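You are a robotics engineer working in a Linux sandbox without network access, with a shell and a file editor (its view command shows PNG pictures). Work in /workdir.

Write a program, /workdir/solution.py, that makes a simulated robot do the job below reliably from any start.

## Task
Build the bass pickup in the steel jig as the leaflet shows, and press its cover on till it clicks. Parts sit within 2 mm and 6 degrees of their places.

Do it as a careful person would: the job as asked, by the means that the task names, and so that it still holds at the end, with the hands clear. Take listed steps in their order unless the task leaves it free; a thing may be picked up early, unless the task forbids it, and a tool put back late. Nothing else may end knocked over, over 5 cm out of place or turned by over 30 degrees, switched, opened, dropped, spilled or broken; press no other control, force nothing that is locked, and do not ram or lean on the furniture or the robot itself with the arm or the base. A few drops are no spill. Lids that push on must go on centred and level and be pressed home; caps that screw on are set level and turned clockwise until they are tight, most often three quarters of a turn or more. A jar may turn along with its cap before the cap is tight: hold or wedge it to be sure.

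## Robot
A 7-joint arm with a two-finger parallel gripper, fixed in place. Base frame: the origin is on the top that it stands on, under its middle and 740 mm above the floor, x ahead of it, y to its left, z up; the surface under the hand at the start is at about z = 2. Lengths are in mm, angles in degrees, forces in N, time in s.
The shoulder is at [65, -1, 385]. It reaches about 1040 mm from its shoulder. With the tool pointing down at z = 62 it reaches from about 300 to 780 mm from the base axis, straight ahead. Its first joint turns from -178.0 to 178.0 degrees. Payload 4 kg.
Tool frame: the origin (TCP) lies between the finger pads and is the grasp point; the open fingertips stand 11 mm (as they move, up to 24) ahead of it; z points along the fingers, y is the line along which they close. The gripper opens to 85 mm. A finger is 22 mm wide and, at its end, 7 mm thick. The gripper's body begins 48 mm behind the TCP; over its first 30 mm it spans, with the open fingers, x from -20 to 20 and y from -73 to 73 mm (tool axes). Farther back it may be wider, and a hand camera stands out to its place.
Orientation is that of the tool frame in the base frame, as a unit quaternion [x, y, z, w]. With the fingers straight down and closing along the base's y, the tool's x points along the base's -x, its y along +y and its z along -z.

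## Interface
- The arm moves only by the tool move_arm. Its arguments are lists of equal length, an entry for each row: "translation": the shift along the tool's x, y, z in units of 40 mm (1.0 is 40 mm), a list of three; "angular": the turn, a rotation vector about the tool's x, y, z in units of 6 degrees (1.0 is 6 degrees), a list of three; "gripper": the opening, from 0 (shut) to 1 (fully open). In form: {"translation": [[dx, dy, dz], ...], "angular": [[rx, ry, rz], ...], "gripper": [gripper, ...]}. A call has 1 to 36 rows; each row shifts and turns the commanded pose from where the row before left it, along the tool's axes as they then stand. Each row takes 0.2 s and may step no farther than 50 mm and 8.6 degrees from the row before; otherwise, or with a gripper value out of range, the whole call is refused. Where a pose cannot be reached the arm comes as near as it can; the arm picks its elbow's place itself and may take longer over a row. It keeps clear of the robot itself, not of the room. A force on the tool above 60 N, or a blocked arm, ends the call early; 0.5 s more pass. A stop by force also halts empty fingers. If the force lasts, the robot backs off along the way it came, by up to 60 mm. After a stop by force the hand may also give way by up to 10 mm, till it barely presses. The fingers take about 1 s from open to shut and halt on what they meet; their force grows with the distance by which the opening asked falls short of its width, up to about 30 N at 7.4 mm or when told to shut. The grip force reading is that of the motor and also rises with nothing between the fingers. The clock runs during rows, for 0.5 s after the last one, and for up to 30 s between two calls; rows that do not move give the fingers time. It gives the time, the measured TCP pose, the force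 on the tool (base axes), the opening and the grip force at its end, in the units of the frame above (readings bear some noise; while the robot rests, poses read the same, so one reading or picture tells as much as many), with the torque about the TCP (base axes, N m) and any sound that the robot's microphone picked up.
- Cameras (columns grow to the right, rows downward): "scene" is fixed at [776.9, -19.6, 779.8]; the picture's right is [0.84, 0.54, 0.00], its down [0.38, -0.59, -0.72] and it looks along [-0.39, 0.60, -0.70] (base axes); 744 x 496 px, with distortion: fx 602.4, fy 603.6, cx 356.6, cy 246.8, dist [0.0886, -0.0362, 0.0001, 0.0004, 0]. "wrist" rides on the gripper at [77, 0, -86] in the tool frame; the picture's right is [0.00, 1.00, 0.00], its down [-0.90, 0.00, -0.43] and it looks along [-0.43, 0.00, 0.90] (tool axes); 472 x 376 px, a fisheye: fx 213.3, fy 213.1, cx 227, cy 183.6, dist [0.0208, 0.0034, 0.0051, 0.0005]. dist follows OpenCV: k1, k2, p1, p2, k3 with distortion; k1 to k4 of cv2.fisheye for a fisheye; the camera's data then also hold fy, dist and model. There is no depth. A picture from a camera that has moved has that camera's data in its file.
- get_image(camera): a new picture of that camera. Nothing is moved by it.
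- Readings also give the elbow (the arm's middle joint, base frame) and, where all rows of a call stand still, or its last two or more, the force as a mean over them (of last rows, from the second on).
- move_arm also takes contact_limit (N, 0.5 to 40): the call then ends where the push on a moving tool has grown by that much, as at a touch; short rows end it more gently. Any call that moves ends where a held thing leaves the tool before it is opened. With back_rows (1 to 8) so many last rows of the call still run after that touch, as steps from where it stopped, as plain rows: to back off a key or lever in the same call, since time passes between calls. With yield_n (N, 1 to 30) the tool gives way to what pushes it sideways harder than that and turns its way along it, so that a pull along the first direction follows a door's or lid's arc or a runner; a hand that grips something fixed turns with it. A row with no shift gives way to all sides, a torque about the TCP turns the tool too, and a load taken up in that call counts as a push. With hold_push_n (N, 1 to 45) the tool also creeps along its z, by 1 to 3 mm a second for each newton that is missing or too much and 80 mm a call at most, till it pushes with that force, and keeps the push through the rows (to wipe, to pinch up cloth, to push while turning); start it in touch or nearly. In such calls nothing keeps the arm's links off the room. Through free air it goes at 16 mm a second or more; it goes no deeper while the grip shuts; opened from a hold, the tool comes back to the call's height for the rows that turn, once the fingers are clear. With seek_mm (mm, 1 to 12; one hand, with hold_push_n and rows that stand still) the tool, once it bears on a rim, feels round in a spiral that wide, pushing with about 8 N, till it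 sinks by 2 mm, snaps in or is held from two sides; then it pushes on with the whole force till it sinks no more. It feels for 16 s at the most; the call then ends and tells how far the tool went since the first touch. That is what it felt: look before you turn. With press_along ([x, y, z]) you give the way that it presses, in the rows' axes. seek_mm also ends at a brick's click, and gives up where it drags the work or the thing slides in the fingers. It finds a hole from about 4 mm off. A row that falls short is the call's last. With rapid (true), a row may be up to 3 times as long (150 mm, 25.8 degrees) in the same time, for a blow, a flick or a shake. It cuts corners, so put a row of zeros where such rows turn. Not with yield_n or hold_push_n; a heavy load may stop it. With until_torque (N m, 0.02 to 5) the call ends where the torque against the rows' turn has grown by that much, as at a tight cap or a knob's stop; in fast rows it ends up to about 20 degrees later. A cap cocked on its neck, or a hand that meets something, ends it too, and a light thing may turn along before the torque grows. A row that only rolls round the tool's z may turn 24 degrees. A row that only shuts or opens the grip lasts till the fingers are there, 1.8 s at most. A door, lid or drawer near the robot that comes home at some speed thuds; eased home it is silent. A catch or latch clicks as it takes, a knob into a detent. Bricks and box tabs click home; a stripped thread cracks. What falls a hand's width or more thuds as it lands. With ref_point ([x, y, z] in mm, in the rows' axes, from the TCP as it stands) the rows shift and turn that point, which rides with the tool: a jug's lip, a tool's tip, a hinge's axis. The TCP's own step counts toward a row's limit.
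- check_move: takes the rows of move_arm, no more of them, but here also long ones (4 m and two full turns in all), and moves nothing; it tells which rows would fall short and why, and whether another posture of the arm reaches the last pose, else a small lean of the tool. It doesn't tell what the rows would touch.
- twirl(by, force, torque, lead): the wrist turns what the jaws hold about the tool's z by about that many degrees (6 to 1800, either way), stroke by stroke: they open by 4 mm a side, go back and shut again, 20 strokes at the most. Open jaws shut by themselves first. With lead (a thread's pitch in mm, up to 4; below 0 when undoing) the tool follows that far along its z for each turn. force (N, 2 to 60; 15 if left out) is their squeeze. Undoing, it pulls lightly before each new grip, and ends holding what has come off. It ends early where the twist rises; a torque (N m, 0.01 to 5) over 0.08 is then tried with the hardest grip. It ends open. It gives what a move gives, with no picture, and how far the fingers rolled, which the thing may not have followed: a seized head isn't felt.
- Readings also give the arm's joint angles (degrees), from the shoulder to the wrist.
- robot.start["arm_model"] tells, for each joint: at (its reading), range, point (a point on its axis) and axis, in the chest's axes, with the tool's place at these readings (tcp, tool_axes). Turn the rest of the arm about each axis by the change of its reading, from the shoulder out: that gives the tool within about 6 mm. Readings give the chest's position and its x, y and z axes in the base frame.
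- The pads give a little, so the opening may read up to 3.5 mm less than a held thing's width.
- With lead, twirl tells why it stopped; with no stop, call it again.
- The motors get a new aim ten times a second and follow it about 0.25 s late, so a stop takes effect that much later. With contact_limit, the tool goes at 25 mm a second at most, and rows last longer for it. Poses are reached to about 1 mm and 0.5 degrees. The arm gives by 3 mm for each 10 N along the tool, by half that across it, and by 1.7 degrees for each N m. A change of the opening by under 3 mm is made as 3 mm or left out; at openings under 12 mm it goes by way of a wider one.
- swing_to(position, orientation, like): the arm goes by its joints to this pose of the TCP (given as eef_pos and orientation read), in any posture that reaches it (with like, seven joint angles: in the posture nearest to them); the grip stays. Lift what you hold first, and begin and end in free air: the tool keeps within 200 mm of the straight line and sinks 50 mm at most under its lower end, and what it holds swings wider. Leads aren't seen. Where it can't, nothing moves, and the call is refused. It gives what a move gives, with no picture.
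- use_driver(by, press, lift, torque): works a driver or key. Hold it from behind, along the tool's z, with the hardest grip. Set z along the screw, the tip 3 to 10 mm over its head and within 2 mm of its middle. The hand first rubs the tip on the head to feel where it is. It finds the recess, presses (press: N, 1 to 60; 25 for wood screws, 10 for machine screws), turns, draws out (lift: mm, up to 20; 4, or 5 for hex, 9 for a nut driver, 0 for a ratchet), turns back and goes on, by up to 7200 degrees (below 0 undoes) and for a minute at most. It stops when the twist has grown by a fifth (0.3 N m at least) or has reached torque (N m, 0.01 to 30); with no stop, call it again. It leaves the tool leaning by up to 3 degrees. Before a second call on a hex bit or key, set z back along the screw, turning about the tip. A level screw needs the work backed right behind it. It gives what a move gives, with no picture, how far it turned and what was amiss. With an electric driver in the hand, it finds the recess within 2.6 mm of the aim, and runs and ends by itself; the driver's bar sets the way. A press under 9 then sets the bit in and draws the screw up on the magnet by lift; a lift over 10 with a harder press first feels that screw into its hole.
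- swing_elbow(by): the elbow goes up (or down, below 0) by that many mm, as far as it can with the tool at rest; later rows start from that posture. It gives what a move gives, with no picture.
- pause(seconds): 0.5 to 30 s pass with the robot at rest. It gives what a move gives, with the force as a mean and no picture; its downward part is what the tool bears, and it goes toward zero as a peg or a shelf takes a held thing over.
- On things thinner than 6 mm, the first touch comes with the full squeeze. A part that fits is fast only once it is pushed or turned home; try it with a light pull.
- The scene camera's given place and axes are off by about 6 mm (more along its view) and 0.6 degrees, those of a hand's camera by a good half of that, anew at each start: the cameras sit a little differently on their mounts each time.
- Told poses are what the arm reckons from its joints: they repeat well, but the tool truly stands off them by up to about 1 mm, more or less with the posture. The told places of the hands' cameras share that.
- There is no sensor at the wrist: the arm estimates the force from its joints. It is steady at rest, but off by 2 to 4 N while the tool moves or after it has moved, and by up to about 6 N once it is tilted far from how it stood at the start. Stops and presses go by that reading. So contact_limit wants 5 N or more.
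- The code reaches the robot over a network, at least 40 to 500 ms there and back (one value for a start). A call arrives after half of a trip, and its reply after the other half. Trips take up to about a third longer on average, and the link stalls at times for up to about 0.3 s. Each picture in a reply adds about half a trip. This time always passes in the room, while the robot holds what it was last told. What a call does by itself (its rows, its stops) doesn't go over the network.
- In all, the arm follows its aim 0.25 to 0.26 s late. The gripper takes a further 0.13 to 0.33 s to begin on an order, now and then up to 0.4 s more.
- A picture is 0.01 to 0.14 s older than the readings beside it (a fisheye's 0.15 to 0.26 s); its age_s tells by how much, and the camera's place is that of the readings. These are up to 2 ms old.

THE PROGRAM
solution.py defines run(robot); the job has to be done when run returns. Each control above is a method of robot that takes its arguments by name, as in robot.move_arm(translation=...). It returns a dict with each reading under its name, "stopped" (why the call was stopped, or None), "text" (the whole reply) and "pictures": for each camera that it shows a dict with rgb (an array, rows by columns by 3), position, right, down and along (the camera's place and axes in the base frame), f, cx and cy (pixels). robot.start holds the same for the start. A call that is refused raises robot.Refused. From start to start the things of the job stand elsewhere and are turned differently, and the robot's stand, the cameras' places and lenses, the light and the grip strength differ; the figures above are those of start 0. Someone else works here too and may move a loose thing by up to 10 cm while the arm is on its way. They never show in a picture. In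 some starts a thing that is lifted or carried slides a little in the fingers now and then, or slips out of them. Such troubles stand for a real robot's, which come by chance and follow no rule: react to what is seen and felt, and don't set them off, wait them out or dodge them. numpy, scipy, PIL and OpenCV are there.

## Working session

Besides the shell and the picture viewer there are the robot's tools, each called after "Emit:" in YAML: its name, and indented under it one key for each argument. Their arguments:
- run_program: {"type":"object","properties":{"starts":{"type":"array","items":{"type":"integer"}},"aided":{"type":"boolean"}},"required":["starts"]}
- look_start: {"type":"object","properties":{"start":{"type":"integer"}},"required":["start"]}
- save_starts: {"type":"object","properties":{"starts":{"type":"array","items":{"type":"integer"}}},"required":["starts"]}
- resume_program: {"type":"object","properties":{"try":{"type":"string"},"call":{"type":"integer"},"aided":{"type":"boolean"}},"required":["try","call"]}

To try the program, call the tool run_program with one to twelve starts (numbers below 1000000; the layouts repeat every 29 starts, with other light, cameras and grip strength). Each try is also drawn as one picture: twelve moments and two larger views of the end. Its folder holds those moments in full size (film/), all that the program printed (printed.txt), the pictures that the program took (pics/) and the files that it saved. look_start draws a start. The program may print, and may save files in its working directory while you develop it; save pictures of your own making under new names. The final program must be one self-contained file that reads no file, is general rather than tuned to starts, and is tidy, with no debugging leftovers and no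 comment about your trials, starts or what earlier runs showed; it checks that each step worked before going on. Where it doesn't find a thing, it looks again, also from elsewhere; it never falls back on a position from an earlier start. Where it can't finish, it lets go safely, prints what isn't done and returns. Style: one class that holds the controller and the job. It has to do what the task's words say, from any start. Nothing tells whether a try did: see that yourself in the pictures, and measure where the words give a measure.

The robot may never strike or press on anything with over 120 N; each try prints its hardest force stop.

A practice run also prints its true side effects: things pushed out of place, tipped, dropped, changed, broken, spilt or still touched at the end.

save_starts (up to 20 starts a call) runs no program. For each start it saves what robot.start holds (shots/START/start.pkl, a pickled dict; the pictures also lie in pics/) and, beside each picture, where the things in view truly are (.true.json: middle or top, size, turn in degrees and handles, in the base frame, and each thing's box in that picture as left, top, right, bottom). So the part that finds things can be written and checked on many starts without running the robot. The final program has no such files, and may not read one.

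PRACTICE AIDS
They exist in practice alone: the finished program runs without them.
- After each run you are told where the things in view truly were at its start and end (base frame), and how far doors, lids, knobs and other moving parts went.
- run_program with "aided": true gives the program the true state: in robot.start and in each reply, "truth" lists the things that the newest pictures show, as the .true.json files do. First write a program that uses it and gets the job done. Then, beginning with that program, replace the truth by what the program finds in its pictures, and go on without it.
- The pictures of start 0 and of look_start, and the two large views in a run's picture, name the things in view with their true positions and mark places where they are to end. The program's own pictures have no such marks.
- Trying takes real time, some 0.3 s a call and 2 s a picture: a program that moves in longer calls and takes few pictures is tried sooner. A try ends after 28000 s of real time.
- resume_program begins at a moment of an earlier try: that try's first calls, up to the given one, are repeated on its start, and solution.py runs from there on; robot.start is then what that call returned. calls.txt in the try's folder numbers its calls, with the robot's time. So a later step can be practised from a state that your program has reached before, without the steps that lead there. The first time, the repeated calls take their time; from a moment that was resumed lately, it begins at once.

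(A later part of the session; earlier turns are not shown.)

```bash
cd /workdir && cat src/j_job.py
```

```text
# ---------------------------------------------------------------- the job

def step(seats, base, entry, slide):
    """A leaflet step: the seats in the jig's frame, the part they lie on, how high over its seat
    a part first meets the others, and how far it may slide home by itself."""
    return SimpleNamespace(seats=np.array(seats), base=base, entry=entry, slide=slide)


STEPS = {
    "magnet": step([shift(z=9)], "jig", 6, 2.5),
    "plate": step([shift(z=13.25)], "jig", 8, 1.5),
    "coil": step([shift(0, y, 21) for y in (-ROW_Y, ROW_Y)], "plate", 13, 7),
    "pole": step([shift(x, y, 22) for x, y in BORES], "coil", 15.5, 11),
    "cover": step([shift(z=22.5)], "plate", 17, 1.5),
}
TOUCH = 7.0
LOOSE_HEIGHT = 22.0


class PickupBuilder:
    """Moves the arm, keeps a picture of the work, and builds the pickup part by part."""

    def __init__(self, robot):
        self.robot, self.reading, self.opening = robot, robot.start, FULL_OPENING
        model = robot.start["arm_model"]
        joints = np.array([*model["point"], model["tcp"]])
        self.shoulder = np.r_[joints[0, :2], joints[1, 2]] + robot.start["chest position"]
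        self.links = np.linalg.norm(np.diff(joints[[1, 3, 5, 7]], axis=0), axis=1)
        self.aim = self.tool
        self.mount = self.board = self.area = self.suspects = self.jig = self.held = None
        self.loose, self.built, self.sounds, self.zigzag = [], alone("jig"), "", -1

    # ------------------------------------------------------------ the arm

    @property
    def tool(self):
        return frame(Rotation.from_quat(self.reading["orientation"]).as_matrix(), self.reading["eef_pos"])

    def wrist(self, tools):
        return tools[..., :3, 3] - self.links[2] * tools[..., :3, 2] - self.shoulder

    def strain(self, tools):
        """How awkward tool poses are for the arm with its elbow up; infinite where it can't take them."""
        wrist, (upper, fore, _) = self.wrist(tools), self.links
        stretch = np.linalg.norm(wrist, axis=-1)
        elbow = np.arccos(np.clip((stretch ** 2 - upper ** 2 - fore ** 2) / (2 * upper * fore), -1, 1))
        pitch = np.arccos(wrist[:, 2] / stretch) - np.arctan2(fore * np.sin(elbow), upper + fore * np.cos(elbow)) + elbow
        hand = inverse(turn("z", heading(wrist)) @ turn("y", np.degrees(pitch))) @ tools
        swivel, bend = np.abs(heading(hand[:, :, 2])), np.degrees(np.arccos(np.clip(hand[:, 2, 2], -1, 1)))
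        roll = np.abs(heading(hand[:, 2] * [1, -1, 1, 1]))
        facing = np.abs(wrap(heading(tools[:, :, 0]) - heading(tools[:, :, 3])))
        cost = (0.03 * roll + 0.3 * np.maximum(roll - 90, 0) + 0.5 * np.maximum(stretch - 700, 0)
                + np.maximum(28 - bend, 0) + 0.3 * np.maximum(swivel - 80, 0))
        fine = (stretch > 270) & (stretch < 719) & (bend > 12) & (bend < 110) & (swivel < 130) & (roll < 150) & (facing < 150)
        return np.where(fine, cost, np.inf)

    def within_reach(self, tools):
        """The poses, drawn in toward the arm as far as they are out of its reach."""
        wrist = self.wrist(tools)
        excess = np.linalg.norm(wrist, axis=-1, keepdims=True) - 721
        return moved(tools, -unit(wrist * [1, 1, 0]) * np.maximum(excess, 0))

    def move(self, poses, opening=None, **options):
        """Runs a row to each pose. False if a touch ended it; any other stop is a setback.

        The arm lands a little off the pose it was told, each time otherwise, so the rows start from
        that commanded pose, which the readings correct only by a share.
        """
        self.opening = self.opening if opening is None else min(opening, FULL_OPENING)
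        for first in range(0, len(poses), 36):
            stops = np.array([self.aim, *poses[first:first + 36]])
            rows = np.array([untwist(inverse(a) @ b) for a, b in zip(stops, stops[1:])])
            self.reading = self.robot.move_arm(
                translation=(rows[:, :3] / 40).tolist(), angular=(rows[:, 3:] / 6).tolist(),
                gripper=[self.opening / FULL_OPENING] * len(rows), **options)
            self.sounds += self.reading.get("heard", "")
            miss, stopped = untwist(inverse(stops[-1]) @ self.tool), self.reading["stopped"]
            dbg('  move', len(rows), stops[-1][:3, 3], miss, np.int32(self.reading['joint angles']), self.reading['clock'], self.reading['grip_width'], self.reading['wrist_force'], self.reading.get('heard',''), stopped or '', [l for l in self.reading['text'].split('\n') if l.split(':')[0] not in self.reading and not l.startswith('joints allow')] or '')
            if "out of reach" in self.reading["text"]:
                self.aim = self.tool
                raise InterruptedError("a pose was out of reach")
            if stopped and "as was asked" not in stopped:
                self.aim = self.tool
                raise InterruptedError(stopped)
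            if stopped:
                way = unit(stops[-1, :3, 3] - stops[0, :3, 3])
                self.aim = moved(stops[-1], way * (way @ (self.tool - stops[-1])[:3, 3]))
                return False
            free = np.linalg.norm(self.reading["wrist_force"]) < 7
            self.aim = stops[-1] @ twist(0.3 * free * miss)
        return True

    def glide(self, target, step=15.0, **options):
        return self.move(line(self.aim, target, step, angle=min(2 * step, 6)), **options)

    def grip(self, opening):
        self.move([self.aim], opening)
        return self.reading["grip_width"]

    def lift_elbow(self):
        """Turning the hand makes the elbow sink sideways; this raises it again."""
        if abs(self.reading["joint angles"][2]) > 35:
            self.reading = self.robot.swing_elbow(by=250)
            self.aim = self.tool
            dbg('  elbow', np.int32(self.reading['joint angles']), self.reading['clock'], self.reading['stopped'])

    def probe(self):
        """The points of the hand and its load that must stay clear of things."""
        points = hand_points(self.reading["grip_width"])
        if self.held:
            points = np.vstack([points, carry(self.held.hold, ROUGH_SKINS[self.held.look])])
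        return points

    def travel(self, target, opening=None):
        """Up, across and down to a pose, no higher than the hand and its load need to be."""
        start, roll = self.aim, self.reading["joint angles"][6]
        across = line(start, target, 32, roll=roll)
        rise = 0.0
        if self.suspects is not None:
            points = np.vstack([self.probe(), hand_points(opening or self.opening)])
            heights = np.maximum(cv2.dilate(self.heights()[1], np.ones((7, 7))), self.board[2, 3] + LOOSE_HEIGHT)
            rise = np.clip(10 - clearance(self.area, heights, line(start, target, 6, 3, roll), points).min(), 0, 130)
        path = across
        if rise > 2:
            up, over = line(start, moved(start, rise * UP), 25), moved(across, rise * UP)
            path = np.concatenate([up, up[-1:], over, over[-1:], line(over[-1], target, 25)])
        if opening is not None and len(path) < (wait := int(abs(opening - self.reading["grip_width"]) / 15) + 2):
            path = np.concatenate([path, [target] * (wait - len(path))])
        self.move(self.within_reach(path), opening)
        self.lift_elbow()

    # ------------------------------------------------------------ seeing

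    def look(self):
        view = make_view(self.robot.get_image(camera="wrist")["pictures"]["wrist"], self.reading)
        view.mount = MOUNT if self.mount is None else self.mount
        if self.held:
            view.held = [(view.tool @ self.held.hold, SHAPES[self.held.look].blocks)]
        return view

    def viewpoint(self, camera, bearing):
        """The tool pose that puts the camera at a place, leaning no more than the arm's reach asks."""
        tools = hand_down(bearing) @ turn("y", np.arange(0, 41, 5))
        tools[:, :3, 3] = camera - tools[:, :3, :3] @ MOUNT[:3, 3]
        return self.within_reach(tools[np.argmin(np.maximum(np.linalg.norm(self.wrist(tools), axis=1), 715))])

    def bodies(self, without=None):
        """All that stands on the table as (look, pose)."""
        stack = [] if self.jig is None else [(kind, self.jig @ seat) for kind, seat in self.built]
        return stack + [(part.look, part.pose) for part in self.loose if part is not without]

    def heights(self, without=None):
        """Two height maps: of what is known to be there, and of that with what is suspected."""
        ground = cv2.dilate(ground_height(self.board, self.area.points), np.ones((2, 2)))
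        firm = np.maximum(ground, body_heights(self.area, self.bodies(without)))
        return firm, np.maximum(firm, self.suspects)

    def survey(self):
        """Flies over the board, each time on the other zigzag, and finds the jig and the loose parts."""
        views, self.zigzag = [], -self.zigzag
        for along, across, opening in zip(range(-190, 211, 80), (-65, 65) * 3, (85, 60, 30, 55, 30, 60)):
            place = carry(self.board, [along, self.zigzag * across, 254])
            self.travel(self.viewpoint(place, heading(self.board[:, 0])), None if self.held else opening)
            views.append(self.look())
        if self.mount is None:
            self.mount = calibrate(views)
        for view in views:
            view.mount, view.colours = self.mount, colours(view)
        self.board, _ = fit(alone("board"), self.board, views, (15, 15, 2, 0.01, 0.01, 3), (16, 12, 8, 5, 3, 2))
        self.area = chart(self.board, 380, 320, 2)
        wanted = {kind: len(self.empty_seats(kind)) - bool(self.held and self.held.kind == kind) for kind in STEPS}
        found = find_parts(views, self.board, self.area, {"jig": self.jig is None, **wanted}, self.jig)
        self.jig = next((part.pose for part in found if part.kind == "jig"), self.jig)
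        self.loose = [part for part in found if part.kind != "jig"]
        self.suspects = suspected_heights(views, self.board, self.area, self.bodies())
        dbg('survey', ' '.join('%s %d,%d,%d t%d %.2f;' % (p.look, *p.pose[:3, 3], tilt(p.pose), p.merit) for p in found))

    def empty_seats(self, kind):
        """The seats of a kind that are still free, in the jig's frame, each as the part under it truly lies."""
        plan, filled = STEPS[kind], [pose[:3, 3] for other, pose in self.built if other == kind]
        seats = [seat for seat in plan.seats if all(np.linalg.norm(seat[:3, 3] - place) > 5 for place in filled)]
        bases = [pose for other, pose in self.built if other == plan.base != "jig"]
        for index, seat in enumerate(seats if bases else []):
            under = [min(poses, key=lambda pose: abs(pose[1, 3] - seat[1, 3])) for poses in (bases, STEPS[plan.base].seats)]
            seats[index] = under[0] @ inverse(under[1]) @ seat
        return seats

    # ------------------------------------------------------------ planning

    def placing_costs(self, tools, width, maps, most_drop):
        """For tool poses that hold a part at its goal: how much higher the hand must let go, and the cost."""
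        firm, wary = maps
        points = hand_points(width + 2.5, width + 5)
        drops = np.maximum(0.8 - clearance(self.area, firm, tools, points), 0)
        intrusion = -clearance(self.area, wary, tools, points) - drops
        costs = self.strain(tools) + 1.5 * drops + np.where(intrusion > 0, 25 + 0.5 * intrusion, 0)
        return drops, np.where(drops <= most_drop, costs, np.inf)

    def plan_seating(self, kind, hold, width, maps):
        """The best way to put a held part in an empty seat: the cost, the seat, and the part's turn in it."""
        turns = turn("z", np.arange(0, 360, 15 if kind == "pole" else 180))
        seats = np.array(self.empty_seats(kind)[:1 if kind == "pole" else 2])
        tools = (self.jig @ seats[:, None] @ turns @ inverse(hold)).reshape(-1, 4, 4)
        costs = self.placing_costs(tools, width, maps, STEPS[kind].slide)[1]
        costs += 0.2 * np.degrees(np.arccos(np.clip(-tools[:, 2, 2], -1, 1)))
        seat, way = divmod(costs.argmin(), len(turns))
        return costs.min(), seats[seat], turns[way]

    def plan_grasp(self, part, near=None):
        """The grasp that suits both where the part lies and where it goes next, or None."""
        (firm, wary), (best_bite, least_bite), choices = self.heights(part), GRIPS[part.look], []
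        for base, extra in grip_frames(part):
            half = np.abs(inverse(base)[:3, :3] @ part.pose[:3, :3]).round(3) @ SHAPES[part.look].half
            half = SHAPES["pole"].half if part.look == "pole" else half
            tools, squared, costs = grasp_choices(part, base, half)
            costs = costs + extra + self.strain(tools)
            if near is not None:
                costs += 8 * (3 - np.einsum("nij,ij->n", tools[:, :3, :3], near[:3, :3])) ** 0.5
            keep = np.argsort(costs)[:min(np.isfinite(costs).sum(), 700)]
            tools, squared, costs, width = tools[keep], squared[keep], costs[keep], 2 * half[1]
            for slack, narrow in ((13, 0), (6, 8)) if len(keep) else ():
                opening = min(width + slack, FULL_OPENING)
                points, up = hand_points(width, opening), approach(tools)
                room = [clearance(self.area, heights, tools, points) for heights in (firm, wary)]
                for rise in (np.maximum(1.2 - free, 0) / up[:, 2] for free in room):
                    raised = moved(tools, up * rise[:, None])
                    holds = inverse(moved(squared, base[:3, 2] * rise[:, None])) @ part.pose
                    depth, intrusion = bite(raised, base, half), -room[1] - rise
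                    total = costs + narrow + 3 * np.maximum(best_bite - depth, 0) + np.where(intrusion > 0, 25 + 0.5 * intrusion, 0)
                    if part.look == "lying pole":
                        total += self.righting_costs(holds)
                    total[depth < least_bite] = np.inf
                    choices += [SimpleNamespace(tool=raised[i], hold=holds[i], opening=opening, width=width, cost=total[i])
                                for i in np.argsort(total)[:40] if np.isfinite(total[i])]
        choices = sorted(choices, key=lambda grasp: grasp.cost)[:100]
        if part.look in STEPS:
            for grasp in choices:
                grasp.hold = grasp.hold if part.pose[2, 2] > 0 else grasp.hold @ turn("x", 180)
                grasp.cost += min(self.plan_seating(part.kind, grasp.hold, grasp.width, (firm, wary))[0], 60)
        return min(choices, key=lambda grasp: grasp.cost, default=None)

    @staticmethod
    def righting_costs(holds):
        """How badly each grasp of a lying pole suits standing it up by leaning the hand the other way."""
        down = holds[:, :3, 0] * np.sign(holds[:, 2:3, 0])
        foot = np.sum(holds[:, :3, 3] * down, axis=1) + 10
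        drop = np.maximum((down @ hand_points(9.5, 15).T).max(axis=1) + 0.8 - foot, 0)
        length = held_length(holds)
        return np.where((drop < 5) & (length >= 4), 2 * drop + 3 * np.maximum(8 - length, 0), np.inf)

    def plan_parking(self):
        """A tool pose that stands the held part on a free spot within easy reach, and the drop; or None."""
        look, hold, half = self.held.look, self.held.hold, SHAPES[self.held.kind].half
        stances, height, most_drop = turn("x", np.array([0])), half[2], 5
        if look == "lying pole":
            stances = turn("y", np.array([90 * np.sign(hold[2, 0])]))
        elif look == "lying coil":
            stances, height = turn("x", np.array([48, -48, 132, -132])), 12.5
        maps = self.heights()
        spots = carry(self.board, grid(range(-210, 211, 15), range(-90, 91, 15), [0]))
        spots[:, 2] = ground_height(self.board, spots) + height
        radius = np.linalg.norm((spots - self.shoulder)[:, :2], axis=1)
        yaws = turn("z", heading(self.board[:, 0]) + np.arange(0, 360, 30))
        places = (frame(place=spots[(radius > 330) & (radius < 690)])[:, None] @ yaws).reshape(-1, 4, 4)
        patch = grid(*(np.linspace(-h - 16, h + 16, int(h / 2.5) + 7) for h in half[:2]), [-height])
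        floor = maps[1][cells(self.area, carry(places, patch))]
        places = places[np.abs(floor - places[:, 2:3, 3] + height).max(axis=1) < 1]
        tools = (places[:, None] @ stances).reshape(-1, 4, 4) @ inverse(hold)
        tools = tools[(tools[:, 2, 2] < -0.45) & np.isfinite(self.strain(tools))]
        if not len(tools):
            return None
        drops, costs = self.placing_costs(tools, self.held.width, maps, most_drop)
        costs += 0.04 * np.linalg.norm(tools[:, :3, 3] - self.tool[:3, 3], axis=1)
        costs += 0.04 * np.abs(wrap(heading(tools[:, :, 0]) - heading(self.tool[:, 0])))
        best = costs.argmin()
        return (tools[best], drops[best]) if np.isfinite(costs[best]) else None
```

```bash
cd /workdir && cat src/k_job.py; cat build.py dev/hook.py; cat x_cover.py 2>/dev/null || cat dev/x_cover.py
```

```text
    # ------------------------------------------------------------ handling

    def sighted(self, part, view):
        """Measures a loose part anew in a close view; it is a setback if it is no longer there."""
        others = [(pose, SHAPES[look].blocks) for look, pose in self.bodies(part)]
        spread = np.minimum(LOOKS[part.look][2], (2, 2, 1, 3, 3, 3))
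        pose, score = fit(alone(part.look), part.pose, [view], spread, (5, 3, 2, 1.5, 1.5), others)
        dbg(' sighted', part.look, round(score, 2), untwist(inverse(part.pose) @ pose))
        if score < 0.35:
            raise InterruptedError(f"the {part.kind} is not where it was")
        part.pose = pose

    def pick(self, part):
        """Takes a loose part and lifts it."""
        grasp = self.plan_grasp(part)
        for _ in range(3):
            if grasp is None:
                raise InterruptedError(f"there is no room to grasp the {part.kind}")
            self.travel(moved(grasp.tool, 45 * approach(grasp.tool)), grasp.opening)
            self.sighted(part, self.look())
            planned, grasp = grasp.tool, self.plan_grasp(part, grasp.tool)
            if grasp and np.abs(untwist(inverse(planned) @ grasp.tool)).max() < 16:
                break
        else:
            raise InterruptedError(f"the {part.kind} could not be made out")
        dbg(' grasp', untwist(inverse(part.pose @ turn('x', 180)) @ grasp.tool), grasp.opening, round(grasp.cost))
        up = approach(grasp.tool)
        self.glide(moved(grasp.tool, (GRIPS[part.look][0] + 8) * up), 10, opening=grasp.opening)
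        self.glide(grasp.tool, 2.5, contact_limit=TOUCH)
        if (self.tool - grasp.tool)[:3, 3] @ up > 2 or not -4.5 < self.grip(0) - grasp.width < 2.5:
            self.release(grasp.opening)
            raise InterruptedError(f"the fingers missed the {part.kind}")
        off = untwist(inverse(grasp.tool) @ self.tool)
        self.loose = [other for other in self.loose if other is not part]
        self.held = SimpleNamespace(kind=part.kind, look=part.look, hold=shift(-off[0], 0, -off[2]) @ grasp.hold, width=grasp.width)
        self.glide(self.within_reach(moved(self.aim, 25 * UP)), 6)

    def release(self, opening):
        self.grip(opening)
        self.held = None
        self.glide(self.within_reach(moved(self.aim, 40 * approach(self.aim))), 10)

    def holding(self):
        return self.reading["grip_width"] > self.held.width - 5

    def measure_hold(self, view):
        """Measures how the held part sits in the fingers."""
        held = self.held
        spread = (0.5, 0.5, 0.5, 1, 1, 0.01) if held.kind == "pole" else (2, 0.5, 1.5, 1.5, 3, 1.5)
        view.margin = 0.3 if held.kind == "pole" else view.margin
        pose, score = fit(alone(held.look), view.tool @ held.hold, [view], spread, (5, 3, 2, 1.5, 1.5))
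        view.margin = 2.0
        dbg(' hold', round(score, 2), untwist(inverse(view.tool @ held.hold) @ pose))
        if score > 0.3 and held.kind != "pole":
            held.hold = inverse(view.tool) @ pose
            view.held = [(pose, SHAPES[held.look].blocks)]

    def measure_jig(self, views, spread=(1, 1, 0.3, 0.1, 0.1, 1)):
        pose, score = fit(self.built, self.jig, views, spread, (3, 2, 1.5, 1.5), views[0].held)
        dbg(' jig', round(score, 2), untwist(inverse(self.jig) @ pose))
        if score > 0.35:
            self.jig = pose
        return score > 0.35

    def park(self):
        """Sets the held part down where and how it can be taken better."""
        plan = self.plan_parking()
        if plan is None:
            raise InterruptedError(f"there is no room to set the {self.held.kind} down")
        tool, drop = plan
        dbg(' park', tool[:3, 3], lean_and_bearing(tool), drop)
        self.travel(moved(tool, (drop + 20) * UP))
        self.glide(moved(tool, (drop or -1) * UP), 1.5, contact_limit=TOUCH)
        held, pose = self.held, self.tool @ self.held.hold
        self.release(held.width + 6)
        pose = turn("z", heading(pose[:, 0]))
        pose[:3, 3] = (tool @ held.hold)[:3, 3]
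        pose[2, 3] = ground_height(self.board, pose[:3, 3]) + SHAPES[held.kind].half[2]
        self.loose.append(SimpleNamespace(kind=held.kind, look=held.kind, pose=pose))

    def seat(self, seat, way):
        """Lowers the held part into a seat, trying around it where it catches, and lets go."""
        held, plan = self.held, STEPS[self.held.kind]

        def goal(height, aside=(0, 0)):
            return self.jig @ seat @ shift(*aside, height) @ way @ inverse(held.hold)

        def measure():
            view = self.look()
            self.measure_hold(view)
            self.measure_jig([view])

        self.travel(goal(plan.entry + 14))
        measure()
        for aside in ((0, 0), (0, 0), (1, 0), (-1, 0), (0, 1), (0, -1), (1.6, 0), (-1.6, 0)):
            self.glide(goal(plan.entry + 3), 5)
            measure()
            drop = self.placing_costs(goal(0)[None], held.width, self.heights(), np.inf)[0][0]
            self.glide(goal(plan.entry + 1.5, aside))
            self.glide(goal(drop or -1.5, aside), 1.2, contact_limit=TOUCH)
            self.measure_hold(self.look())
            lying = inverse(self.jig @ seat) @ self.tool @ held.hold
            gap = carry(lying, grid((-1, 1), [0], [0]) * SHAPES[held.kind].half)[:, 2].max()
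            dbg(' seat', held.kind, 'drop', round(drop, 1), 'gap', round(gap, 1), untwist(lying @ inverse(way)))
            if gap < max(drop, 2) + 2:
                break
        else:
            raise InterruptedError(f"the {held.kind} does not go in")
        self.release(held.width + 5.5)
        view = self.look()
        self.measure_jig([view])
        pose, score = fit(alone(held.kind), self.jig @ seat, [view], (1, 1, 0.2, 0.2, 0.2, 1), (3, 2, 1.5, 1.5))
        dbg(' seated', round(score, 2), untwist(inverse(self.jig @ seat) @ pose))
        self.built.append((held.kind, seat if held.kind == "pole" else inverse(self.jig) @ pose))

    def inspect_jig(self):
        """Measures the jig closely from two sides."""
        views, outward = [], heading(self.jig[:, 3])
        for side in (-50, 50):
            bearing = turn("z", outward + side)
            self.travel(self.viewpoint(self.jig[:3, 3] + carry(bearing, [45, 0, 150]), outward + side), 85)
            views.append(self.look())
        self.measure_jig(views, (2, 2, 2, 3, 3, 2))

    def add_part(self, kind):
        """Brings one part of a kind a stage nearer to its seat."""
        if not self.held:
            parts = [part for part in self.loose if part.kind == kind]
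            if not parts:
                raise InterruptedError(f"no {kind} was found")
            self.pick(min(parts, key=lambda part: part.look != kind))
        held = self.held
        if held.look == kind:
            cost, seat, way = self.plan_seating(kind, held.hold, held.width, self.heights())
            if np.isfinite(cost):
                return self.seat(seat, way)
        self.park()

    def recover(self):
        self.glide(self.within_reach(moved(self.aim, 30 * UP)), 10)
        if self.held and not self.holding():
            self.held = None
        self.survey()

    def assemble(self):
        setbacks = 0
        for kind in STEPS:
            while self.empty_seats(kind):
                dbg('STEP', kind, len(self.empty_seats(kind)), self.reading['clock'], self)
                try:
                    self.add_part(kind)
                except InterruptedError as trouble:
                    print(f"Setback: {trouble}.")
                    dbg('SETBACK', trouble)
                    setbacks += 1
                    if setbacks > 3:
                        return
                    self.recover()

    def build(self):
        self.board = find_board(self.robot.start["pictures"].values())
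        self.survey()
        self.inspect_jig()
        self.assemble()


def run(robot):
    PickupBuilder(robot).build()
import glob,sys,re
mode=sys.argv[1] if len(sys.argv)>1 else 'dev'
src=''.join(('\n' if open(f).read().startswith(' ') else '\n\n')+open(f).read() for f in sorted(glob.glob('/workdir/src/*.py'))).lstrip()
if mode=='final':
    src=''.join(l for l in src.splitlines(True) if not re.match(r'\s*dbg\(',l))
else:
    for extra in sys.argv[2:]: src+='\n\n'+open(extra).read()
    src+='\n\n'+open('/workdir/dev/hook.py').read()
compile(src,'solution.py','exec')
open('/workdir/solution.py','w').write(src); print(mode,len(src.splitlines()),'lines')
import pickle as _pickle, traceback as _tb, time as _time, glob as _glob
_calls=[0]
class _Tap:
    def __init__(s,robot):
        s._r=robot; s.Refused=robot.Refused; s.start=robot.start; s._f=open('tap.pkl','wb'); s._put('start',{},robot.start)
    def _put(s,name,kw,reply):
        if isinstance(reply,dict):
            reply=dict(reply)
            if reply.get('pictures'): reply['pictures']={k:{**p,'rgb':cv2.imencode('.png',p['rgb'])[1]} for k,p in reply['pictures'].items()}
        _pickle.dump((name,kw,reply),s._f); s._f.flush()
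    def __getattr__(s,name):
        def call(**kw):
            _calls[0]+=1
            if _calls[0]>650: raise KeyError('DEV CAP on calls')
            try: reply=getattr(s._r,name)(**kw)
            except s.Refused as e: s._put(name,kw,'REFUSED '+str(e)); raise
            s._put(name,kw,reply); return reply
        return call
_run=run
_log=None
def dbg(*a):
    if isinstance(a[-1],PickupBuilder):
        st={k:v for k,v in a[-1].__dict__.items() if k not in('robot','area')}
        st['reading']={k:v for k,v in st['reading'].items() if k!='pictures'}; st['suspects']=st['suspects'].astype(np.float16)
        _pickle.dump(st,open('state_%d.pkl'%_calls[0],'wb')); a=a[:-1]
    print('%d'%_calls[0],*a,file=_log,flush=True)
def restored(robot,name,call):
    job=PickupBuilder(robot); job.__dict__.update(_pickle.load(open(_glob.glob(f'/workdir/runs/{name}*/state_{call}.pkl')[0],'rb')))
    job.area=chart(job.board,380,320,2); job.suspects=job.suspects.astype(np.float32); _calls[0]=call
    return job
def run(robot):
    global _log
    _log=open('dbg.txt','w'); np.set_printoptions(precision=2,suppress=True,linewidth=200)
    try: _run(_Tap(robot))
    except Exception: _tb.print_exc(limit=-3)
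def run(robot):
    j=restored(robot,'013_start30',220)
    j.pick([p for p in j.loose if p.kind=='cover'][0]); held=j.held
    seat=j.empty_seats('cover')[0]; way=turn('z',0)
    goal=lambda h: j.jig@seat@shift(z=h)@way@inverse(held.hold)
    if not np.isfinite(j.strain(goal(0)[None])[0]): way=turn('z',180)
    j.travel(goal(30))
    for h in (20,18):
        v=j.look(); j.measure_hold(v); j.measure_jig([v]); j.glide(goal(h),5)
    for h in np.arange(16.5,-9,-1.5):
        j.move([goal(h),goal(h),goal(h)]); dbg('H',h,untwist(inverse(j.jig@seat)@j.tool@held.hold@inverse(way)),j.reading['wrist_force'],j.reading['moment'],j.reading['grip_width'],j.sounds)
        if j.reading['wrist_force'][2]>22: break
    j.measure_hold(j.look()); j.release(56); j.look()
    def tool(h): return j.jig@seat@shift(z=8+h)@turn('z',b)@turn('x',180)@shift(z=-fingertip(70))
    b=90
    if j.strain(tool(0)[None])[0]>j.strain((tool(0)@turn('z',180))[None])[0]: b=-90
    j.travel(tool(25),70); j.look(); j.glide(tool(10))
    for h in np.arange(8,-16,-1.5):
        j.move([tool(h)]*3); dbg('H',h,untwist(inverse(tool(0))@j.tool),j.reading['wrist_force'],j.reading['moment'],j.reading['grip_width'],j.sounds)
        if j.reading['wrist_force'][2]>42: break
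    j.look(); j.glide(tool(50)); j.look()
```

```bash
cd /workdir; ls runs; cat dev/lib.py dev/replay.py dev/tplan.py dev/thold.py; nproc; free -g
```

```text
002_start1
004_start0
005_start0
006_start0
007_start7
008_start29
008_start30
008_start44
008_start50
008_start52
008_start55
009_start10
009_start11
009_start13
009_start14
009_start16
009_start17
009_start18
009_start2
009_start20
009_start3
009_start7
009_start8
010_start44
011_start44
012_start44
013_start30
013_start44
014_start30
import sys,glob,pickle,os
ROOT='/workdir/'; DBG=[]
def load(upto='z'):
    src='\n\n'.join(open(f).read() for f in sorted(glob.glob(ROOT+'src/*.py')) if os.path.basename(f)[0]<=upto)
    open(ROOT+'tmp/_all.py','w').write(src)
    g={'dbg':lambda *a: DBG.append(a)}; exec(compile(src,ROOT+'tmp/_all.py','exec'),g); return g
globals().update({k:v for k,v in load().items() if not k.startswith('__')})
NAMES={'pickup jig':'jig','bar magnet':'magnet','base plate':'plate','wound coil':'coil','pole piece':'pole','bass pickup cover':'cover','blue job board':'board'}
def true_pose(t):
    k=NAMES[t['name']]; dz={'jig':-7,'plate':-4.5,'board':-4}.get(k,0)
    return shift(*t['centre'])@turn('z',t['yaw'])@shift(0,0,dz)
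def crop(view,pts_cam,box,z=6,col=(0,0,255)):
    x0,y0,x1,y1=box
    im=cv2.resize(np.ascontiguousarray(view.lens['rgb'][y0:y1,x0:x1,::-1]),None,fx=z,fy=z,interpolation=cv2.INTER_CUBIC)
    for p in project(view.lens,pts_cam): cv2.circle(im,(int((p[0]-x0+.5)*z),int((p[1]-y0+.5)*z)),1,col,-1)
    return im
def tile(ims,n):
    h=max(i.shape[0] for i in ims); w=max(i.shape[1] for i in ims)
    ims=[np.pad(i,((0,h-i.shape[0]),(0,w-i.shape[1]),(0,0))) for i in ims]
    while len(ims)%n: ims.append(ims[0]*0)
    return np.vstack([np.hstack(ims[i:i+n]) for i in range(0,len(ims),n)])
import json
def layout(s):
    things=[]
    for f in sorted(glob.glob(ROOT+f'shots/{s%29}/**/*.true.json',recursive=True)):
        for t in json.load(open(f))['things']:
            t={k:v for k,v in t.items() if k in('name','centre','size','yaw','tilt')}
            if t not in things: things.append(t)
    return things
def true_board(things):
    m=[t for t in things if t['name']=='bar magnet'][0]
    return shift(*m['centre'][:2],6)@turn('z',m['yaw'])@shift(165,-70)
def tap(path):
    out=[]
    with open(path,'rb') as f:
        while True:
            try: n,kw,r=pickle.load(f)
            except EOFError: return out
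            if isinstance(r,dict) and r.get('pictures'):
                for p in r['pictures'].values(): p['rgb']=cv2.imdecode(p['rgb'],1)
            out.append((n,kw,r))
def tap_views(path):
    vs=[]
    for i,(n,kw,r) in enumerate(tap(path)):
        if not isinstance(r,dict): continue
        if 'eef_pos' in r: last=r
        if n=='get_image' and 'wrist' in r['pictures']: vs.append(make_view(r['pictures']['wrist'],last)); vs[-1].call=i; vs[-1].truth=r.get('truth')
    return vs
def surveys(only=None):
    for d in sorted(glob.glob(ROOT+'runs/*_start*')):
        run_,s=d.split('/')[-1].split('_start'); s=int(s)
        if only and s not in only: continue
        if run_=='008': vs=[make_view(l[1],l[2]) for l in pickle.load(open(d+'/shots.pkl','rb'))[0][:6]]
        elif run_>='009' and os.path.exists(d+'/tap.pkl'): vs=tap_views(d+'/tap.pkl')[:6]
        else: continue
        if len(vs)<6: continue
        c=d+'/mount.npy'
        if not os.path.exists(c): np.save(c,calibrate(vs))
        m=np.load(c)
        for v in vs: v.mount=m
        yield s,vs
class Fake:
    def __init__(s,start): s.start=start
def offline(s,vs):
    c=ROOT+f'tmp/job{s}.pkl'
    st=pickle.load(open(ROOT+f'shots/{s%29}/start.pkl','rb')); j=PickupBuilder(Fake(st))
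    if os.path.exists(c): j.__dict__.update(pickle.load(open(c,'rb'))); return j
    it=iter(vs); j.look=lambda: next(it); j.travel=lambda *a: True; j.mount=vs[0].mount
    j.board=find_board(st['pictures'].values()); j.survey(); del j.look,j.travel
    pickle.dump({k:v for k,v in j.__dict__.items() if k in('board','area','suspects','jig','loose','mount')},open(c,'wb'))
    return j
# replays a try with its own solution.py; beliefs[call] = state just before the call that follows each picture
from lib import *
import copy,re
def beliefs(name,upto=10**9):
    d=glob.glob(ROOT+f'runs/{name}*')[0]; c=d+'/beliefs.pkl'
    if os.path.exists(c): return d,pickle.load(open(c,'rb'))
    T=tap(d+'/tap.pkl'); src=open(d+'/solution.py').read(); g={'__name__':'x'}; exec(src,g); g['dbg']=lambda *a:None; g['print']=lambda *a,**k:None
    B={}; jobs=[]; init=g['PickupBuilder'].__init__
    def init2(s,r): jobs.append(s); init(s,r)
    g['PickupBuilder'].__init__=init2
    class R:
        start=T[0][2]; i=0; Refused=KeyError
        def __getattr__(s,n):
            def call(**kw):
                if T[s.i][0]=='get_image':
                    j=jobs[-1]; B[s.i]=copy.deepcopy({k:getattr(j,k) for k in('mount','jig','built','held','loose','board')})
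                s.i+=1
                if s.i>=len(T) or T[s.i][0]!=n: raise StopIteration
                return T[s.i][2]
            return call
    try: g['_run'](R())
    except (StopIteration,) : pass
    pickle.dump(B,open(c,'wb')); return d,B
def outline(v,look,pose):
    tc=inverse(v.tool@v.mount)@pose; p,t,w=contour(look,inverse(tc)[:3,3],v.lens['f']); return carry(tc,p[in_sight(v,carry(pose,p))])
def overlay(v,b,box,z):
    x0,y0,x1,y1=box; im=crop(v,np.zeros((0,3))+[0,0,1],box,z)
    items=[(k,b['jig']@s,(0,255,0)) for k,s in b['built']]+[(p.look,p.pose,(255,255,0)) for p in b['loose']]
    if b['held']: items.append((b['held'].look,v.tool@b['held'].hold,(0,0,255)))
    for k,p,c in items:
        for q in project(v.lens,outline(v,k,p)): cv2.circle(im,(int((q[0]-x0+.5)*z),int((q[1]-y0+.5)*z)),1,c,-1)
    cv2.putText(im,str(v.call),(5,20),0,0.7,(0,255,255),2); return im
if __name__=='__main__':
    a=sys.argv[1:]; box=(136,90,326,300); z=2.4; n=3
    for f in('-b','-z','-n'):
        if f in a:
            i=a.index(f); v=a[i+1]; del a[i:i+2]
            if f=='-b': box=tuple(map(int,v.split(',')))
            elif f=='-z': z=float(v)
            else: n=int(v)
    d,B=beliefs(a[0]); V={v.call:v for v in tap_views(d+'/tap.pkl')}; ims=[]
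    for c in map(int,a[1:]):
        c=min(B,key=lambda k:abs(k-c)); V[c].mount=B[c]['mount']; V[c].margin=0.3; ims.append(overlay(V[c],B[c],box,z))
    cv2.imwrite(ROOT+'tmp/a.png',tile(ims,n))
from lib import *
import time
np.set_printoptions(precision=0,suppress=True,linewidth=200)
SEQ=['magnet','plate','coil','pole','cover']
ims=[]
for s,vs in surveys(list(map(int,sys.argv[1:]))):
    j=offline(s,vs); print(s,end=': '); tm=0
    ims.append(cv2.applyColorMap(np.clip(np.sqrt(np.maximum(j.heights()[1],0))*14,0,255).astype(np.uint8),cv2.COLORMAP_TURBO)[::2,::2])
    for kind in SEQ:
        for p in [p for p in j.loose if p.kind==kind]:
            t=time.time(); g=j.plan_grasp(p); tm=max(tm,time.time()-t)
            if g is None: print('\n   NONE',p.look,p.pose[:3,3]); 
            else:
                lean=np.degrees(np.arccos(-g.tool[2,2])); ins=j.plan_seating(kind,g.hold,g.width,j.heights(p)) if p.look in STEPS else [np.inf]
                txt=''
                if ins[0]>60:
                    rest=j.loose; j.loose=[q for q in rest if q is not p]; j.held=SimpleNamespace(kind=kind,look=p.look,hold=g.hold,width=g.width)
                    j.reading=dict(j.reading,eef_pos=g.tool[:3,3],orientation=Rotation.from_matrix(g.tool[:3,:3]).as_quat())
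                    pk=j.plan_parking(); j.loose=rest; j.held=None
                    txt=' NOPARK' if pk is None else ' park%d/%.0f'%(np.degrees(np.arccos(-pk[0][2,2])),pk[1])
                if g.cost>25 or txt: print('%s c%d l%d w%d%s'%(p.look,g.cost,lean,g.width,txt),end=' | ')
            j.built.append((kind,j.empty_seats(kind)[0])); j.loose=[q for q in j.loose if q is not p]
    print('t%.1f'%tm)
cv2.imwrite(ROOT+'tmp/a.png',tile(ims,9))
from replay import *
np.set_printoptions(precision=1,suppress=True,linewidth=200)
for name in sys.argv[1:]:
    d,B=beliefs(name); V={v.call:v for v in tap_views(d+'/tap.pkl')}
    print(name,{t['name'][-5:]:(t['size'],t['foot_top_z']) for c in list(B)[-12:] for t in V[c].truth if t['name'] in NAMES and abs(t['centre'][0]-B[c]['jig'][0,3])<20 and abs(t['centre'][1]-B[c]['jig'][1,3])<40})
    for c,b in B.items():
        v=V[c]; h=b['held']
        if not h or h.kind=='pole' or h.look!=h.kind or np.linalg.norm((v.tool-b['jig'])[:2,3])>50: continue
        v.mount=b['mount']
        p,s=fit(alone(h.look),v.tool@h.hold,[v],(3,1,3,4,4,2),(5,3,2,1.5,1.5))
        J,sj=fit(b['built'],b['jig'],[v],(1,1,1,.1,.1,1),(3,2,1.5,1.5),[(p,SHAPES[h.look].blocks)])
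        tr=lambda k,p:min([t for t in v.truth if NAMES.get(t['name'])==k],key=lambda t:np.linalg.norm(true_pose(t)[:3,3]-p[:3,3]))
        try: t=tr(h.kind,p); tj=tr('jig',J)
        except ValueError: continue
        R=v.tool[:3,:3].T
        print(c,h.kind,'%.2f'%s,'hold',untwist(inverse(turn('x',180))@inverse(v.tool)@p@turn('z',180*((inverse(v.tool)@p)[0,0]<0)))[[0,1,2,3,4,5]],'err',R@(p-true_pose(t))[:3,3],'tilt %.1f/%d'%(tilt(p),t['tilt']),'| jig %.2f'%sj,R@(J-true_pose(tj))[:3,3])
2
               total        used        free      shared  buff/cache   available
Mem:               3           0           3           0           0           3
Swap:              0           0           0
```

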